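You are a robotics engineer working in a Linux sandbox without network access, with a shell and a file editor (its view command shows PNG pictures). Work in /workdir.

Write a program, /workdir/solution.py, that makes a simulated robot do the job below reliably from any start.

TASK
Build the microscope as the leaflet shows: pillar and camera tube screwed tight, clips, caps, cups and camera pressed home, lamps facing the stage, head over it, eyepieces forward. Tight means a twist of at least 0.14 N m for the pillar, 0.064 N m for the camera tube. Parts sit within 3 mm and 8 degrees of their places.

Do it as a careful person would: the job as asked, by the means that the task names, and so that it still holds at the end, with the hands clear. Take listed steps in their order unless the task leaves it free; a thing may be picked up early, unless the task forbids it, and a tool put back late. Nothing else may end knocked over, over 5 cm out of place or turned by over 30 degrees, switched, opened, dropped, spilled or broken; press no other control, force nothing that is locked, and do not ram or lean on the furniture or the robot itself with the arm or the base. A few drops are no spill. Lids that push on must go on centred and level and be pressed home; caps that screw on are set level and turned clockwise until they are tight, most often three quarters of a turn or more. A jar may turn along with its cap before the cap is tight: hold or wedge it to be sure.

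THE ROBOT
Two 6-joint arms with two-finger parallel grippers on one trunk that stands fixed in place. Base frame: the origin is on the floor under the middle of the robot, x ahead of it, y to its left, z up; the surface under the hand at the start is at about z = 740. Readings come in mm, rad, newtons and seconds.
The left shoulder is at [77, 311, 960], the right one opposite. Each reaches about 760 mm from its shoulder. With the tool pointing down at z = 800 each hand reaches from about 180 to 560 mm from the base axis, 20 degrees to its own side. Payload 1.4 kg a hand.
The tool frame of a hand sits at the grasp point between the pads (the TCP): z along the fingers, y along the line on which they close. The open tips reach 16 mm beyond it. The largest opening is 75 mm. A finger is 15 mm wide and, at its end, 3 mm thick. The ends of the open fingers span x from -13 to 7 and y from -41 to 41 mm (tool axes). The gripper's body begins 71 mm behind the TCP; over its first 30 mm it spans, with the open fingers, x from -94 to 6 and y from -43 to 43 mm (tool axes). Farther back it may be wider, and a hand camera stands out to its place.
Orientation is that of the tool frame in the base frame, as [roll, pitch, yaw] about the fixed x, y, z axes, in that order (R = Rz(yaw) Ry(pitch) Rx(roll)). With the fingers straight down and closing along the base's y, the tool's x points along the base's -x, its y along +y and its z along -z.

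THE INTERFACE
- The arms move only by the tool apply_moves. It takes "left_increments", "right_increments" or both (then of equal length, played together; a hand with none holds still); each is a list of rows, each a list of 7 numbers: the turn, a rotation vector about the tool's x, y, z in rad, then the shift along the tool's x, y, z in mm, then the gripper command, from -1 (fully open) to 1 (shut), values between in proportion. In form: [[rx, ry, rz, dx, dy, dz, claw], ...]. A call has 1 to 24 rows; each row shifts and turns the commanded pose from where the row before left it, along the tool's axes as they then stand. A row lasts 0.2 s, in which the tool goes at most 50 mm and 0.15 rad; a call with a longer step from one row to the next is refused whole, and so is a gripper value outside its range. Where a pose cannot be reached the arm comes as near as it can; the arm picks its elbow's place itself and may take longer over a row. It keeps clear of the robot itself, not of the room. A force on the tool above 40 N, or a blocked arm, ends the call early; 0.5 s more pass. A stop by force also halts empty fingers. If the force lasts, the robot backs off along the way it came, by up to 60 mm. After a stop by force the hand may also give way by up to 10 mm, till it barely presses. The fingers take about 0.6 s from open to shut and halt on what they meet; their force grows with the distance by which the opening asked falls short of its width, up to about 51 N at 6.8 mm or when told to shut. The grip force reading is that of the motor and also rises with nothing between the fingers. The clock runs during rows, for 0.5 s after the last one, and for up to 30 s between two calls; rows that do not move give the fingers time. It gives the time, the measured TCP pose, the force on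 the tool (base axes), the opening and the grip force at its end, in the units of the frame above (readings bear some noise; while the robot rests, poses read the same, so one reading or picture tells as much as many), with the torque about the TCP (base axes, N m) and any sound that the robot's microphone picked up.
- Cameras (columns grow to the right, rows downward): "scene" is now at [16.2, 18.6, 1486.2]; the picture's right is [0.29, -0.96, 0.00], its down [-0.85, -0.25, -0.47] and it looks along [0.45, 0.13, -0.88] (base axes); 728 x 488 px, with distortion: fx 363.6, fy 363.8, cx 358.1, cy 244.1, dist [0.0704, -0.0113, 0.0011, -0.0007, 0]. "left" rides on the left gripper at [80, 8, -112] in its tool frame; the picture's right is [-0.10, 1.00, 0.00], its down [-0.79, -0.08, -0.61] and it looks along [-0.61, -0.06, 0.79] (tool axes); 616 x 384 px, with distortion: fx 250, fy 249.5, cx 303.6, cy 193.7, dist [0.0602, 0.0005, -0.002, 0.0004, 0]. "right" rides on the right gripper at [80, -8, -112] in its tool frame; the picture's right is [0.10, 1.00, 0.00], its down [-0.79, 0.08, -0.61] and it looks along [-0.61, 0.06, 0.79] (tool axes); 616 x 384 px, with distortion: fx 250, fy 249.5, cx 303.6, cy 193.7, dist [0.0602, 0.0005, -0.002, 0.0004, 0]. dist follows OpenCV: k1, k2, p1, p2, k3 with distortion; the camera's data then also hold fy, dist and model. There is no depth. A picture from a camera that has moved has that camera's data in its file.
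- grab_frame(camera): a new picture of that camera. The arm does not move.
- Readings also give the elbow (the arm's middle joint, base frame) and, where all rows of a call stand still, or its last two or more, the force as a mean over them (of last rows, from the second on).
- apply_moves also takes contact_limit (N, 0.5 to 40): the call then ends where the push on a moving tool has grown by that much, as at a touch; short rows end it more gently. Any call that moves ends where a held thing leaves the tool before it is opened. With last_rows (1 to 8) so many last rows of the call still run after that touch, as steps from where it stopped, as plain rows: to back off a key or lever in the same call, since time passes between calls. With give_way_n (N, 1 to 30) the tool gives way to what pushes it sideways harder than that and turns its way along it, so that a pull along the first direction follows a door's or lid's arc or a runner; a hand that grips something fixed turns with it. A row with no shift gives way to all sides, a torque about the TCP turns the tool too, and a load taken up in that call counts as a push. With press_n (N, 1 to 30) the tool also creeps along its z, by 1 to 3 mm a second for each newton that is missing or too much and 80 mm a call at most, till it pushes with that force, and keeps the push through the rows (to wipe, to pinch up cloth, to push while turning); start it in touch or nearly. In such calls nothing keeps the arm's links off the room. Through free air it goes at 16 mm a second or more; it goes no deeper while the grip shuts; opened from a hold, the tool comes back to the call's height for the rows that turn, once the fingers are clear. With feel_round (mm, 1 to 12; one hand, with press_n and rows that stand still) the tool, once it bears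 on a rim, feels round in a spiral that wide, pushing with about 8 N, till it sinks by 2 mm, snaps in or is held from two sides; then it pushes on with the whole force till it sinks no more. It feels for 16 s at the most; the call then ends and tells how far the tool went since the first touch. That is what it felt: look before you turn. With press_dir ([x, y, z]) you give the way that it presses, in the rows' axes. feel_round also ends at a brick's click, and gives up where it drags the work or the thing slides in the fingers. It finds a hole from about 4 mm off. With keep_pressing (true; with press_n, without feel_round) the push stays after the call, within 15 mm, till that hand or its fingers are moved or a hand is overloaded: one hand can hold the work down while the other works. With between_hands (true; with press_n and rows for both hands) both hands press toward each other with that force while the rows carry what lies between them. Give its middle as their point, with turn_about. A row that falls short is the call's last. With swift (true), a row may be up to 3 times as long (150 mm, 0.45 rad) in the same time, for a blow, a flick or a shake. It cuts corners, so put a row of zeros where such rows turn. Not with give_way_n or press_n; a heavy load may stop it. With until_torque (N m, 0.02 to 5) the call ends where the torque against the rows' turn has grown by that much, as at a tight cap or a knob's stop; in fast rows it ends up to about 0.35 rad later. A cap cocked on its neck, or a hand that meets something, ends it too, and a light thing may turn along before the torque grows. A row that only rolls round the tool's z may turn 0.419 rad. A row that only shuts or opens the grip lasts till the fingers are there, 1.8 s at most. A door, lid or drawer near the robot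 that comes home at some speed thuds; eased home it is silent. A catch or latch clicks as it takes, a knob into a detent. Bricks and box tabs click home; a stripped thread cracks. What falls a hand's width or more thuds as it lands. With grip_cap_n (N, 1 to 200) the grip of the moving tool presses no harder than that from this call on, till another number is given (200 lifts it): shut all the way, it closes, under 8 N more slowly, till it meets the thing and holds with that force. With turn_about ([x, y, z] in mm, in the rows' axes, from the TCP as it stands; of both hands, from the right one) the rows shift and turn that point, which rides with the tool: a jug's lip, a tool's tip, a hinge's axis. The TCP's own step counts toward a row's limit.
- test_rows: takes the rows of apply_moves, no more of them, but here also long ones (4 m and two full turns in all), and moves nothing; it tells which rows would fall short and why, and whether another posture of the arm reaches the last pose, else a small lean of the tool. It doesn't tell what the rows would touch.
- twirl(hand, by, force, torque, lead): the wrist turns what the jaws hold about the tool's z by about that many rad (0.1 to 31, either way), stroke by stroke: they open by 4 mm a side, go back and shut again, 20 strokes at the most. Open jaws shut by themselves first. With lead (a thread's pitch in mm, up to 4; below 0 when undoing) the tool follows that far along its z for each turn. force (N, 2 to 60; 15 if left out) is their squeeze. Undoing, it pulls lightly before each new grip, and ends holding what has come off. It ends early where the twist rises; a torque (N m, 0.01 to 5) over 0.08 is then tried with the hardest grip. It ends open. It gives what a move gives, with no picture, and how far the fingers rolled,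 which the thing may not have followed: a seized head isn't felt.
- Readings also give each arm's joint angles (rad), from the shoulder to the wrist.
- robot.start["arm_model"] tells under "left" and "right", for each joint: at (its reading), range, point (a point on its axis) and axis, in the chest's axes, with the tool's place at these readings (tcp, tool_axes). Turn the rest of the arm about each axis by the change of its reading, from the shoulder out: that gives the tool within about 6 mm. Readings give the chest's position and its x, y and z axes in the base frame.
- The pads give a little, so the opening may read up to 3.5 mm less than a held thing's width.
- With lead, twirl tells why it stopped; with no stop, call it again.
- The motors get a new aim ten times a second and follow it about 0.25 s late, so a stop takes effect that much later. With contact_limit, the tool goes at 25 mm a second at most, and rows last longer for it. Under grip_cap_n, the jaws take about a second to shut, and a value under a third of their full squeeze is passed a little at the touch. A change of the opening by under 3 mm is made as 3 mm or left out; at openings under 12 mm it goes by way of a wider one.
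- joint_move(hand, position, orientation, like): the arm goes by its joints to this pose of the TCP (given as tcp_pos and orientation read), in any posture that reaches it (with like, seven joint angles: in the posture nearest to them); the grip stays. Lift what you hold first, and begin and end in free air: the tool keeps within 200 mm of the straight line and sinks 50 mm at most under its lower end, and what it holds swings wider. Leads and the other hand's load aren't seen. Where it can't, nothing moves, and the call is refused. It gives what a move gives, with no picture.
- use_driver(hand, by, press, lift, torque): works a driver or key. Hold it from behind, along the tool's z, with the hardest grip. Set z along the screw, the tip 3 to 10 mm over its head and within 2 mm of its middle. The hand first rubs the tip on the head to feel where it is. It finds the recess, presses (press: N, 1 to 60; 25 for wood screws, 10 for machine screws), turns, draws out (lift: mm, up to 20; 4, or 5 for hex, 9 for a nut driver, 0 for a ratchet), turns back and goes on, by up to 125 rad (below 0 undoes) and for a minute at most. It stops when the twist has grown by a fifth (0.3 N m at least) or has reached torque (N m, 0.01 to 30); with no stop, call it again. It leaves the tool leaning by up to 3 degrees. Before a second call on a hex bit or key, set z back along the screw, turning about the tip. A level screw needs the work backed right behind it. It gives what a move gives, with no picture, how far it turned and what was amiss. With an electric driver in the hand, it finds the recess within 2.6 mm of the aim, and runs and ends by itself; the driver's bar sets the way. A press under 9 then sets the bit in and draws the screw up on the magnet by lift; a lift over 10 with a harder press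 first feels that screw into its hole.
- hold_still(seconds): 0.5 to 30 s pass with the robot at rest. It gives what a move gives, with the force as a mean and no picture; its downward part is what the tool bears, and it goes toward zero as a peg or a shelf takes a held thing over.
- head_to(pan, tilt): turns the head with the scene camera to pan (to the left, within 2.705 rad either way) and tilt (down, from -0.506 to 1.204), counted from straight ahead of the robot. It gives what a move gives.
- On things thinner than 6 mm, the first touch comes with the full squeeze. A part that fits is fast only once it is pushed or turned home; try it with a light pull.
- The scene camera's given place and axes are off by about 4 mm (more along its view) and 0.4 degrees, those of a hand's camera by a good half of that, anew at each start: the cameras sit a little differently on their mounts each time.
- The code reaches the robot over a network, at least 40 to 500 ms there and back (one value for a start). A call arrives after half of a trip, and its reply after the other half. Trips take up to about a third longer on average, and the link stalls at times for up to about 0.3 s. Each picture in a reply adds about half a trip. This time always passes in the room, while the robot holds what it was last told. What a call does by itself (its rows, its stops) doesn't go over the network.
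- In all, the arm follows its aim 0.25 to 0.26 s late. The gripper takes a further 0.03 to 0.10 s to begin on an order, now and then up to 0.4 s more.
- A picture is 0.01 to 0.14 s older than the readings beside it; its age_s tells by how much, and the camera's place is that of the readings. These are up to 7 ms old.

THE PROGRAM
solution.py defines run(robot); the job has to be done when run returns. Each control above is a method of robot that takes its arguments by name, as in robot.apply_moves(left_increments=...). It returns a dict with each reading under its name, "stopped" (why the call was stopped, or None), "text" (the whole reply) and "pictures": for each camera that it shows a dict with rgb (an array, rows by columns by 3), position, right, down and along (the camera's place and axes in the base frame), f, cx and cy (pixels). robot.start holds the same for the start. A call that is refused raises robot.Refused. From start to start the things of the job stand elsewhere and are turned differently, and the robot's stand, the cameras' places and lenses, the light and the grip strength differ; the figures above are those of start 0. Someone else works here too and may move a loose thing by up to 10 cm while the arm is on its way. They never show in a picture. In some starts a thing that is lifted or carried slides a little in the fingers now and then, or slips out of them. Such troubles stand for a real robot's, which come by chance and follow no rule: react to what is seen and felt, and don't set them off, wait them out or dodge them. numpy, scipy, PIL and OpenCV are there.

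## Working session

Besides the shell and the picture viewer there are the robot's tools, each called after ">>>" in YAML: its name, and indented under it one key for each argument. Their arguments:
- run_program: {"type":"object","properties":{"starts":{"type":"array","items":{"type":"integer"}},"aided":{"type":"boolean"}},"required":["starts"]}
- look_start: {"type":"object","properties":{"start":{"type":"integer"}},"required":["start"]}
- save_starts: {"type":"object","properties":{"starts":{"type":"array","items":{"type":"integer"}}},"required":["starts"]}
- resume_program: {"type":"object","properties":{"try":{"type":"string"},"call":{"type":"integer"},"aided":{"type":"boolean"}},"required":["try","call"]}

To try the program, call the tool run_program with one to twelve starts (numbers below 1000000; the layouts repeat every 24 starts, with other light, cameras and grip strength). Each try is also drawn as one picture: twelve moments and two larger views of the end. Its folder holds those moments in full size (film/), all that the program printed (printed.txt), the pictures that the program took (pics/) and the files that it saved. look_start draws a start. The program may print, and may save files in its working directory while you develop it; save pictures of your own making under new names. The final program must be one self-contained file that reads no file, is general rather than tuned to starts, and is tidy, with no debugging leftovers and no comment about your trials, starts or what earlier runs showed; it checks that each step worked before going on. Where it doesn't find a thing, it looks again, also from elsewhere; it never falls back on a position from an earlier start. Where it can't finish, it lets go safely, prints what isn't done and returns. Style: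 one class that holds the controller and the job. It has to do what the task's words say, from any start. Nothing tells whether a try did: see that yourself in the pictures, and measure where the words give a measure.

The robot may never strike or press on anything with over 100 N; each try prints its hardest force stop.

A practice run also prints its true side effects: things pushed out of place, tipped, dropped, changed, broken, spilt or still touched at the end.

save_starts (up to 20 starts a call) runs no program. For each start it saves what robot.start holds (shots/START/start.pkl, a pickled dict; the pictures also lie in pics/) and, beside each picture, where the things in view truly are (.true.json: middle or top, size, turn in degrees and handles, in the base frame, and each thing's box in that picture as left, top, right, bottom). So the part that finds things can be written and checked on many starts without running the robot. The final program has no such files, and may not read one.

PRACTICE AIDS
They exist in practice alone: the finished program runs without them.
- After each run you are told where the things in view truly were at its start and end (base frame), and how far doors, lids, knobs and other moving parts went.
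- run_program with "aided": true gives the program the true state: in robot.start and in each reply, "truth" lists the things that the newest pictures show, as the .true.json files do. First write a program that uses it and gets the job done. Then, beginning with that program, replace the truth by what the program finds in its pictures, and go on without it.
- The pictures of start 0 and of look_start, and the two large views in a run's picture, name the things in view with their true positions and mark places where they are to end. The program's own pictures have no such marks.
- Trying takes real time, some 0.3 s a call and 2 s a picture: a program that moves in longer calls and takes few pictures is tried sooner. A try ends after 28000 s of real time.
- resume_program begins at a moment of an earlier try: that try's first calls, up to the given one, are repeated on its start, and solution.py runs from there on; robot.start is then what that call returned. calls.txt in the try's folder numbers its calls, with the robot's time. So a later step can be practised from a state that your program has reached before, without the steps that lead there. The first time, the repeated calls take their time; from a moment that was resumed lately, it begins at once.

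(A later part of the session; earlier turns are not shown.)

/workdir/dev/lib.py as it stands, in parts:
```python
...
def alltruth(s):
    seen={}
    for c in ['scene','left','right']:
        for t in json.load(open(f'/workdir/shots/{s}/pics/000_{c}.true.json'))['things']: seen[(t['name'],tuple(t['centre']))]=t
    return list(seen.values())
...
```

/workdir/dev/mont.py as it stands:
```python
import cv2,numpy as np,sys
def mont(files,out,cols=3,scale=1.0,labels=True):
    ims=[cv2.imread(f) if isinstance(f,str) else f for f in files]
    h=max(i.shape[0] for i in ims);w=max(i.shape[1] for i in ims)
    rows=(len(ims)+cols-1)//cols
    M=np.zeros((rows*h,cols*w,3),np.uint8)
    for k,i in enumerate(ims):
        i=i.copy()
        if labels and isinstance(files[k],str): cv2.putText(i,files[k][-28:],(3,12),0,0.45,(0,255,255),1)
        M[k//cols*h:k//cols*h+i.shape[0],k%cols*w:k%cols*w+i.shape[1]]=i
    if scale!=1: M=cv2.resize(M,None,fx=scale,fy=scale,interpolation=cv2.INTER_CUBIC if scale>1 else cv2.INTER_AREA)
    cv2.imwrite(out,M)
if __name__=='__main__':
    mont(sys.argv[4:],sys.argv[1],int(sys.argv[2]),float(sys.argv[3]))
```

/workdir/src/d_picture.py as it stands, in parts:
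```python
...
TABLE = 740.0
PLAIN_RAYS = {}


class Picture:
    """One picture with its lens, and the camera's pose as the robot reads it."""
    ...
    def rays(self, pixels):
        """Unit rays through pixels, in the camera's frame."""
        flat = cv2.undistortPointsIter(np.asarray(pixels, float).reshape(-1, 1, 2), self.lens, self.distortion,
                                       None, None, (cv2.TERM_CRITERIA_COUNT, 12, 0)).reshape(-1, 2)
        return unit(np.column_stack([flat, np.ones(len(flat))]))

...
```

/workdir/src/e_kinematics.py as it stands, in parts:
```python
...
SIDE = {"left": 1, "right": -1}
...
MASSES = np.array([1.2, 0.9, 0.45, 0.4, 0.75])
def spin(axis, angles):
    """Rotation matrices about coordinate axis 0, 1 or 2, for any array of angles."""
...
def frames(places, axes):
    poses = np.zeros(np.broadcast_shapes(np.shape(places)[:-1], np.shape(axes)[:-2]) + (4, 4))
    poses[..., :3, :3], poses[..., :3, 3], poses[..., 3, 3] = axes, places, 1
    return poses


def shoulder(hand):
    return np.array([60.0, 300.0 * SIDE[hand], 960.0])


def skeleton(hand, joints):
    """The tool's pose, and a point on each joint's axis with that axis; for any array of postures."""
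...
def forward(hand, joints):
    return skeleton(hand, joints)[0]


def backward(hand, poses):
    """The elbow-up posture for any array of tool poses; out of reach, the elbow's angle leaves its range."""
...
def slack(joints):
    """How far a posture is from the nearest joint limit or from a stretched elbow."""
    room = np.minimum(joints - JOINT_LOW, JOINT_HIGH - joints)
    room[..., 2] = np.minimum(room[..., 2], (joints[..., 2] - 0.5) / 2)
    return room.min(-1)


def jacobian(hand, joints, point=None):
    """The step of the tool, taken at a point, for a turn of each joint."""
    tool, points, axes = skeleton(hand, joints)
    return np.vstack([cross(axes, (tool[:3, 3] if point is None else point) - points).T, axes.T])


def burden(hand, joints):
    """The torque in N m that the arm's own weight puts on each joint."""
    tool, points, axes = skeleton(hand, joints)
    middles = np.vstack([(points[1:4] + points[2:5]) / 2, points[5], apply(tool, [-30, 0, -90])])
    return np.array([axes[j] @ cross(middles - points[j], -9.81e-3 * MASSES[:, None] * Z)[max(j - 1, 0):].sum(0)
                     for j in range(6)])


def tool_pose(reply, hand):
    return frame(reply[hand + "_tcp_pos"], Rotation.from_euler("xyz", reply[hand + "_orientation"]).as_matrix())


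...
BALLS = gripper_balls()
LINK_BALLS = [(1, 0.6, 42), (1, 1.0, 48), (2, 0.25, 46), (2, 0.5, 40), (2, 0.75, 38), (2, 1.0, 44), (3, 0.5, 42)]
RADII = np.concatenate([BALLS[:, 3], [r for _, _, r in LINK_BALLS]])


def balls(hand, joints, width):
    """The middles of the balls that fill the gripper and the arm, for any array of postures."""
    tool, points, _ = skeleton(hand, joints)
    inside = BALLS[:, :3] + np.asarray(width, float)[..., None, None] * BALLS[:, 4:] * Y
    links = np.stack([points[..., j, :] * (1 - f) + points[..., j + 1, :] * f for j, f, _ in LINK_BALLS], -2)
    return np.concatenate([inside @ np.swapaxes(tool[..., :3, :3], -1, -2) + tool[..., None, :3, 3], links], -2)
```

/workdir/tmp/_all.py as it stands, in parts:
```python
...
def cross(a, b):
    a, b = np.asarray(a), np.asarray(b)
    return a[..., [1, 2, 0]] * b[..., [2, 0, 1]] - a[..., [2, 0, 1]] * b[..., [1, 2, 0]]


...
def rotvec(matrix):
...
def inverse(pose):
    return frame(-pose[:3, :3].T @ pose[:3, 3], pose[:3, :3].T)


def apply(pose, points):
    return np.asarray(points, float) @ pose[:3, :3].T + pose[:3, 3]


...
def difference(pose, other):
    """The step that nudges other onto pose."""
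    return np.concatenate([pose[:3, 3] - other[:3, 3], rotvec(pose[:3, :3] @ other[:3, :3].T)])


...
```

```bash
cd /workdir && cat > dev/t13.py <<'E'
from lib import *
for s in range(24):
    T=alltruth(s); f=lambda n:[(*[int(v) for v in t['centre']],int(t['yaw']),t['tilt']) for t in T if t['name']==n]
    st=pickle.load(open(f'shots/{s}/start.pkl','rb'))
    print(s,'base',f('microscope base')[0][:2],'pil',f('pillar'),'pl',f('stage plate'),'fi',f('blue filter'),st['head pan, tilt'] if 'head pan, tilt' in st else '')
print([k for k in st]); print({k:v for k,v in st['pictures']['scene'].items() if k!='rgb'})
L=pickle.load(open('runs/007_start23/log.pkl','rb')); print(L[3]['r'])
E
python dev/t13.py
```

```text
0 base (455, 130) pil [(528, -152, 824, -92, 0)] pl [(314, 457, 756, -90, 0)] fi [(314, 537, 755, -90, 0)] [0.29, 1.082]
1 base (477, 32) pil [(519, -268, 824, -90, 0)] pl [(314, 357, 756, -90, 0)] fi [(314, 437, 755, -90, 0)] [0.115, 1.101]
2 base (466, -17) pil [(509, -305, 824, -90, 0)] pl [(321, 334, 756, -90, 0)] fi [(320, 414, 755, -90, 0)] [-0.031, 1.1]
3 base (447, 43) pil [(459, -255, 824, -90, 0)] pl [(244, 340, 756, -90, 0)] fi [(244, 420, 755, -90, 0)] [0.108, 1.107]
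4 base (657, 16) pil [(643, -321, 824, -90, 0)] pl [(407, 317, 756, -84, 0)] fi [(398, 396, 755, -84, 0)] [0.045, 0.993]
5 base (593, 158) pil [(639, -173, 824, -78, 0)] pl [(416, 492, 756, -89, 0)] fi [(415, 572, 755, -89, 0)] [0.218, 0.983]
6 base (530, 34) pil [(566, -295, 824, -99, 0)] pl [(352, 384, 756, -89, 0)] fi [(351, 464, 755, -89, 0)] [0.066, 1.052]
7 base (488, -11) pil [(547, -322, 824, -91, 0)] pl [(364, 307, 756, -90, 0)] fi [(364, 387, 755, -90, 0)] [-0.017, 1.037]
8 base (531, 135) pil [(572, -189, 824, -95, 0)] pl [(399, 472, 756, -89, 0)] fi [(397, 552, 755, -89, 0)] [0.314, 1.037]
9 base (464, 89) pil [(515, -207, 824, -95, 0)] pl [(317, 410, 756, -92, 0)] fi [(319, 490, 755, -92, 0)] [0.12, 1.103]
10 base (514, 13) pil [(508, -352, 824, -93, 0)] pl [(386, 323, 756, -91, 0)] fi [(388, 403, 755, -91, 0)] [-0.009, 1.049]
11 base (532, 56) pil [(582, -262, 824, -84, 0)] pl [(378, 368, 756, -82, 0)] fi [(366, 447, 755, -82, 0)] [0.031, 0.976]
12 base (471, 103) pil [(533, -204, 824, -93, 0)] pl [(356, 442, 756, -84, 0)] fi [(347, 522, 755, -84, 0)] [0.291, 0.974]
13 base (598, 166) pil [(559, -155, 824, -90, 0)] pl [(351, 419, 756, -88, 0)] fi [(348, 499, 755, -88, 0)] [0.265, 1.054]
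14 base (499, 50) pil [(559, -255, 824, -90, 0)] pl [(339, 348, 756, -90, 0)] fi [(339, 428, 755, -90, 0)] [0.014, 1.025]
15 base (520, 133) pil [(588, -165, 824, -98, 0)] pl [(354, 441, 756, -91, 0)] fi [(355, 521, 755, -91, 0)] [0.157, 1.019]
16 base (539, 66) pil [(629, -249, 824, -91, 0)] pl [(450, 393, 756, -92, 0)] fi [(454, 473, 755, -92, 0)] [0.288, 1.197]
17 base (498, 157) pil [(558, -134, 824, -89, 0)] pl [(376, 447, 756, -87, 0)] fi [(372, 527, 755, -87, 0)] [0.283, 0.997]
18 base (538, 134) pil [(542, -173, 824, -80, 0)] pl [(380, 495, 756, -92, 0)] fi [(383, 575, 755, -92, 0)] [0.267, 1.052]
19 base (444, 136) pil [(562, -153, 824, -91, 0)] pl [(399, 482, 756, -91, 0)] fi [(400, 562, 755, -91, 0)] [0.136, 1.058]
20 base (459, -3) pil [(510, -311, 824, -89, 0)] pl [(314, 307, 756, -90, 0)] fi [(314, 387, 755, -90, 0)] [0.115, 1.065]
21 base (504, 46) pil [(452, -290, 824, -104, 0)] pl [(299, 379, 756, -84, 0)] fi [(291, 459, 755, -84, 0)] [0.031, 1.08]
22 base (477, 65) pil [(576, -249, 824, -85, 0)] pl [(352, 359, 756, -89, 0)] fi [(350, 439, 755, -89, 0)] [0.054, 1.021]
23 base (486, 189) pil [(588, -128, 824, -114, 0)] pl [(435, 520, 756, -91, 0)] fi [(437, 600, 755, -91, 0)] [0.113, 0.979]
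['stopped', 'text', 'clock', 'left_tcp_pos', 'left_orientation', 'left_wrist_force', 'left_wrist_torque', 'left_width', 'left_grasp_force', 'left_joint angles', 'left_elbow', 'right_tcp_pos', 'right_orientation', 'right_wrist_force', 'right_wrist_torque', 'right_width', 'right_grasp_force', 'right_joint angles', 'right_elbow', 'chest position', 'chest axes', 'head pan, tilt', 'pictures', 'arm_model']
{'position': array([  25.2,    8.2, 1493.2]), 'right': array([ 0.11, -0.99,  0.  ]), 'down': array([-0.82, -0.09, -0.56]), 'along': array([ 0.55,  0.06, -0.83]), 'f': 318.5, 'cx': 358.1, 'cy': 244.1, 'fy': 318.7, 'dist': array([ 0.07, -0.01,  0.  , -0.  ,  0.  ]), 'model': 'radial', 'age_s': 0.03}
{'stopped': None, 'text': "clock: 20.2\nleft_tcp_pos: [327.9, 331.7, 996.0]\nleft_orientation: [3.14, 0.18, -3.141]\nleft_wrist_force: [-0.3, 0.2, -0.3]\nleft_wrist_torque: [-0.01, -0.01, 0.0]\nleft_width: 75.0\nleft_grasp_force: 0.0\nleft_joint angles: [-0.112, -0.007, 0.0, 1.752, 1.216, 1.553, -0.108]\nleft_elbow: [78.1, 301.9, 1223.9]\nright_tcp_pos: [468.6, 73.9, 882.1]\nright_orientation: [-2.979, 0.541, -1.508]\nright_wrist_force: [3.9, 3.4, -0.3]\nright_wrist_torque: [-0.03, -0.05, -0.04]\nright_width: 75.0\nright_grasp_force: 0.0\nright_joint angles: [0.702, 0.853, 0.0, 1.047, 0.768, 1.253, -0.81]\nright_elbow: [227.0, -158.9, 1134.0]\nright joints allow a turn about the tool's z of: [2.967, -1.222]\nchest position: [-0.0, 0.0, 960.1]\nchest axes: [[1.0, 0.0, 0.0], [0.0, 1.0, 0.0], [0.0, 0.0, 1.0]]\nhead pan, tilt: [0.113, 0.979]", 'clock': 20.2, 'left_tcp_pos': [327.9, 331.7, 996.0], 'left_orientation': [3.14, 0.18, -3.141], 'left_wrist_force': [-0.3, 0.2, -0.3], 'left_wrist_torque': [-0.01, -0.01, 0.0], 'left_width': 75.0, 'left_grasp_force': 0.0, 'left_joint angles': [-0.112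, -0.007, 0.0, 1.752, 1.216, 1.553, -0.108], 'left_elbow': [78.1, 301.9, 1223.9], 'right_tcp_pos': [468.6, 73.9, 882.1], 'right_orientation': [-2.979, 0.541, -1.508], 'right_wrist_force': [3.9, 3.4, -0.3], 'right_wrist_torque': [-0.03, -0.05, -0.04], 'right_width': 75.0, 'right_grasp_force': 0.0, 'right_joint angles': [0.702, 0.853, 0.0, 1.047, 0.768, 1.253, -0.81], 'right_elbow': [227.0, -158.9, 1134.0], "right joints allow a turn about the tool's z of": [2.967, -1.222], 'chest position': [-0.0, 0.0, 960.1], 'chest axes': [[1.0, 0.0, 0.0], [0.0, 1.0, 0.0], [0.0, 0.0, 1.0]], 'head pan, tilt': [0.113, 0.979], 'truth': [{'name': 'microscope base', 'centre': [486.0, 189.0, 760.0], 'size': [170.0, 220.0, 41.0], 'yaw': -86.0, 'tilt': 0, 'foot_top_z': [740.0, 781.0]}, {'name': 'blue filter', 'centre': [437.0, 600.0, 755.0], 'size': [40.0, 40.0, 3.0], 'yaw': -91.0, 'tilt': 0, 'foot_top_z': [754.0, 757.0]}, {'name': 'stage plate', 'centre': [435.0, 520.0, 756.0], 'size': [60.0, 60.0, 5.0], 'yaw': -91.0, 'tilt': 0, 'foot_top_z': [754.0, 759.0]}, {'name': 'spot lamp', 'centre': [301.0, 168.0, 748.0], 'size': [17.0, 44.0, 74.0], 'yaw': 73.0, 'tilt': 90, 'foot_top_z': [739.0, 758.0]}, {'name': 'spot lamp', 'centre': [585.0, 317.0, 748.0], 'size': [17.0, 44.0, 74.0], 'yaw': 134.0, 'tilt': 90, 'foot_top_z': [739.0, 758.0]}, {'name': 'spacer sleeve', 'centre': [645.0, 628.0, 775.0], 'size': [32.0, 32.0, 70.0], 'yaw': -88.0, 'tilt': 0, 'foot_top_z': [740.0, 810.0]}, {'name': 'focus arm', 'centre': [625.0, 478.0, 763.0], 'size': [68.0, 161.0, 46.0], 'yaw': 86.0, 'tilt': 0, 'foot_top_z': [740.0, 786.0]}, {'name': 'microscope head', 'centre': [394.0, -50.0, 802.0], 'size': [90.0, 102.0, 123.0], 'yaw': -7.0, 'tilt': 0, 'foot_top_z': [740.0, 863.0]}, {'name': 'eyepiece', 'centre': [432.0, 51.0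, 763.0], 'size': [29.0, 29.0, 47.0], 'yaw': 67.0, 'tilt': 0, 'foot_top_z': [740.0, 787.0]}, {'name': 'eyepiece', 'centre': [277.0, -57.0, 763.0], 'size': [29.0, 29.0, 47.0], 'yaw': -30.0, 'tilt': 0, 'foot_top_z': [740.0, 787.0]}, {'name': 'stage clip', 'centre': [384.0, 395.0, 750.0], 'size': [11.0, 44.0, 23.0], 'yaw': 178.0, 'tilt': 90, 'foot_top_z': [743.0, 756.0]}, {'name': 'stage clip', 'centre': [291.0, 10.0, 745.0], 'size': [11.0, 44.0, 23.0], 'yaw': -101.0, 'tilt': 90, 'foot_top_z': [738.0, 751.0]}, {'name': 'pillar', 'centre': [588.0, -128.0, 824.0], 'size': [22.0, 22.0, 158.0], 'yaw': -114.0, 'tilt': 0, 'foot_top_z': [745.0, 903.0]}, {'name': 'pillar cap', 'centre': [351.0, -151.0, 748.0], 'size': [26.0, 26.0, 16.0], 'yaw': -2.0, 'tilt': 0, 'foot_top_z': [740.0, 756.0]}, {'name': 'camera tube', 'centre': [415.0, -165.0, 755.0], 'size': [30.0, 30.0, 40.0], 'yaw': -128.0, 'tilt': 90, 'foot_top_z': [740.0, 770.0]}, {'name': 'microscope camera', 'centre': [456.0, -276.0, 758.0], 'size': [38.0, 38.0, 36.0], 'yaw': -13.0, 'tilt': 0, 'foot_top_z': [740.0, 776.0]}]}
```

```bash
cd /workdir && python - <<'E'
s=open('src/e_kinematics.py').read()
s=s.replace('''def burden(hand, joints):
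    """The torque in N m that the arm's own weight puts on each joint."""
    tool, points, axes = skeleton(hand, joints)
    middles = np.vstack([(points[1:4] + points[2:5]) / 2, points[5], apply(tool, [-30, 0, -90])])
    return np.array([axes[j] @ cross(middles - points[j], -9.81e-3 * MASSES[:, None] * Z)[max(j - 1, 0):].sum(0)
                     for j in range(6)])
''','''def burden(hand, joints, load=0.0):
    """The torque in N m that the arm's own weight and a load in kg put on each joint."""
    tool, points, axes = skeleton(hand, joints)
    middles = np.vstack([(points[1:4] + points[2:5]) / 2, points[5], apply(tool, [-30, 0, -90]), tool[:3, 3]])
    weights = -9.81e-3 * np.append(MASSES, load)[:, None] * Z
    return np.array([axes[j] @ cross(middles - points[j], weights)[max(j - 1, 0):].sum(0) for j in range(6)])
''')
s=s.replace('''RADII = np.concatenate([BALLS[:, 3], [r for _, _, r in LINK_BALLS]])
''','''RADII = np.concatenate([BALLS[:, 3], [r for _, _, r in LINK_BALLS], [42]])
''')
s=s.replace('''    tool, points, _ = skeleton(hand, joints)
    inside = BALLS''','''    tool, points, axes = skeleton(hand, joints)
    inside = BALLS''')
s=s.replace('''    links = np.stack([points[..., j, :] * (1 - f) + points[..., j + 1, :] * f for j, f, _ in LINK_BALLS], -2)
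    return np.concatenate([inside @ np.swapaxes(tool[..., :3, :3], -1, -2) + tool[..., None, :3, 3], links], -2)
''','''    links = [points[..., j, :] * (1 - f) + points[..., j + 1, :] * f for j, f, _ in LINK_BALLS]
    motor = points[..., 4, :] - 42 * axes[..., 4, :]
    return np.concatenate([spread(tool, inside), np.stack(links + [motor], -2)], -2)
''')
s=s.replace('''def shoulder(hand):''','''def spread(poses, points):
    """Points given in a frame, placed at each of an array of poses."""
    return points @ np.swapaxes(poses[..., :3, :3], -1, -2) + poses[..., None, :3, 3]


def shoulder(hand):''')
s=s.lstrip('\n')+'\n\n'
open('src/e_kinematics.py','w').write(s)
s=open('src/d_picture.py').read().replace('PLAIN_RAYS = {}\n','').rstrip('\n')+'\n\n\n'
open('src/d_picture.py','w').write(s)
E
cat > solution.py <<'E'
import sys,os,time,pickle,glob,json
exec(''.join(open(f).read() for f in sorted(glob.glob('/workdir/src/[a-e]_*.py'))))
PARK=np.array([0,-0.7,1.6,0.3,0,0])
FR=np.array([5,13,9,8,6,6])*1e-3
def run(robot):
    np.set_printoptions(precision=1,suppress=True,linewidth=200)
    log=[]; aim={h:tool_pose(robot.start,h) for h in SIDE}; q={h:backward(h,aim[h]) for h in SIDE}; st={}
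    sag={h:np.zeros(6) for h in SIDE}; way={h:np.zeros(6) for h in SIDE}
    def take(r):
        st['r']=r
        for h in SIDE: q[h]=backward(h,tool_pose(r,h))
        return r
    def play(h,Q):
        for i in range(0,len(Q),24):
            rows=[]
            for G in forward(h,Q[i:i+24]):
                D=inverse(aim[h])@G; rows.append([*map(float,rotvec(D)),*map(float,D[:3,3]),-1.]); aim[h]=G
            r=take(robot.apply_moves(**{h+'_increments':rows}))
            if r['stopped'] or 'commanded' in r['text']: print('STOP',r['stopped'],r['text'][:300]); aim[h]=tool_pose(r,h); return False
        return True
    def glide(h,goal,dead=0.0015,gain=0.6):
        q0=q[h].copy(); d=goal-q0; P=forward(h,q0+np.linspace(0,1,21)[:,None]*d)
        S=20*max(max(np.linalg.norm(difference(a,b)[:3])/36,np.linalg.norm(difference(a,b)[3:])/0.11) for a,b in zip(P,P[1:]))
        n=int(np.ceil(max(S+4,min(2+8*np.sqrt(S),7)))) if S<3 else int(np.ceil(S+5)); t=np.arange(n)+1.
        v=np.minimum(1,np.minimum(t/3,((n+1-t)/5.)**1.6)); f=np.cumsum(v)/v.sum()
        w=np.sign(d)*(abs(d)>dead); lag0=backward(h,aim[h])-q0; lag=np.where(w!=0,sag[h]+FR*w,lag0-d)
        play(h,q0+f[:,None]*d+lag0+(lag-lag0)*np.minimum(1,t/2)[:,None])
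        res=backward(h,aim[h])-q[h]-sag[h]-FR*w; sag[h]+=gain*res*(w!=0); way[h]=np.where(abs(q[h]-q0)>0.002,np.sign(q[h]-q0),way[h])
        e=difference(forward(h,q[h]),forward(h,goal)); log.append(dict(tag='move',h=h,q0=q0,goal=goal,q=q[h].copy(),aim=backward(h,aim[h]),w=w,n=n,e=e))
        return e
    def pic(c,tag):
        r=take(robot.grab_frame(camera=c)); log.append(dict(tag=tag,cam=c,pic=r['pictures'][c],way={h:way[h].copy() for h in SIDE},r={k:v for k,v in r.items() if k!='pictures'}))
        return Picture(r['pictures'][c])
    take(robot.start)
    for h in SIDE: glide(h,PARK)
    p=pic('scene','scene')
    c=p.smooth; green=(c[...,1]>1.2*c[...,0])&(c[...,1]>1.06*c[...,2]); n,lab,stt,_=cv2.connectedComponentsWithStats(green.astype(np.uint8)); k=1+stt[1:,4].argmax()
    px=np.argwhere(lab==k)[::5,::-1]; R=p.rays(px)@p.read[:3,:3].T; W=p.read[:3,3]+R*((740-p.read[2,3])/R[:,2:])
    lo,hi=np.percentile(W[:,:2],[0.3,99.7],axis=0); print('mat',lo,hi)
    S=int(os.getcwd().split('start')[-1])%24
    tr=[t for c in ('scene','left','right') for t in json.load(open(f'/workdir/shots/{S}/pics/000_{c}.true.json'))['things']]
    B=np.array([t for t in tr if t['name']=='microscope base'][0]['centre']); rng=np.random.default_rng(S)
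    def ok(h,Q,m=45):
        b=balls(h,Q,75); 
        return ((b[...,2]-RADII>900)&(b[...,1]+RADII<hi[1]-m)&(b[...,0]+RADII<lo[0]+470+0.35*(b[...,2]-740)-m)&((b[...,0]-RADII>190)|(b[...,2]-RADII>1060)|(np.arange(len(RADII))>=len(BALLS)))&(SIDE[h]*b[...,1]-RADII>-190)).all(-1)
    for h in SIDE:
        x0,x1=lo[0]+110,lo[0]+370; ys=(hi[1]-150,(hi[1]+B[1])/2-30) if h=='left' else (lo[1]+150,(lo[1]+B[1])/2+30)
        T=[B,B+[-60,30*SIDE[h],0],B+[30,40*SIDE[h],0],[x1,ys[1],740],[x1,ys[0],740],[x0,ys[0],740],[x0,ys[1],740],B+[-100,0,0]]; done=[]
        for t in T:
            N=4000; el=rng.uniform(45,90,N)*DEG; az=rng.uniform(-np.pi,np.pi,N); d=rng.uniform(270,420,N)
            Rm=spin(2,az)@spin(1,np.pi/2+el)@spin(2,rng.uniform(-np.pi,np.pi,N)); cam=np.array(t)-d[:,None]*Rm[:,:,2]; Rt=Rm@spin(1,15*DEG)
            Q=backward(h,frames(cam-Rt@[80,0,-112],Rt)); k=np.flatnonzero(slack(Q)>0.15); k=k[ok(h,Q[k])]
            sc=-d[k]/150+(np.minimum(np.linalg.norm(Q[k,None]-np.array(done),axis=2).min(1),1.0) if done else 0)-0.15*np.linalg.norm(Q[k]-q[h],axis=1)
            for i in k[np.argsort(-sc)][:60]:
                if ok(h,q[h]+np.linspace(0.1,1,15)[:,None]*(Q[i]-q[h]),30).all():
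                    es=[glide(h,Q[i])]
                    for it in range(3):
                        if len(done)%2==0: es.append(glide(h,Q[i]))
                    print(h,'d %.0f'%d[i],np.array([np.linalg.norm(e[:3]) for e in es])); pic(h,'view'); done.append(Q[i]); break
            else: print(h,'no view',t)
        if not ok(h,q[h]+np.linspace(0.1,1,15)[:,None]*(PARK-q[h]),20).all(): print('park path?')
        glide(h,PARK)
    pic('scene','scene')
    pickle.dump(log,open('log.pkl','wb'))
E
python -c "
exec(open('solution.py').read())
for h in SIDE: print(forward(h,PARK).round(1), (balls(h,PARK,75)[:,2]-RADII).min())
"
```

```text
[[ 4.0000e-01  0.0000e+00  9.0000e-01  3.0450e+02]
 [ 0.0000e+00  1.0000e+00  0.0000e+00  3.0000e+02]
 [-9.0000e-01  0.0000e+00  4.0000e-01  1.4073e+03]
 [ 0.0000e+00  0.0000e+00  0.0000e+00  1.0000e+00]] 1039.1510024658628
[[ 4.0000e-01  0.0000e+00  9.0000e-01  3.0450e+02]
 [ 0.0000e+00  1.0000e+00  0.0000e+00 -3.0000e+02]
 [-9.0000e-01  0.0000e+00  4.0000e-01  1.4073e+03]
 [ 0.0000e+00  0.0000e+00  0.0000e+00  1.0000e+00]] 1039.1510024658628
```

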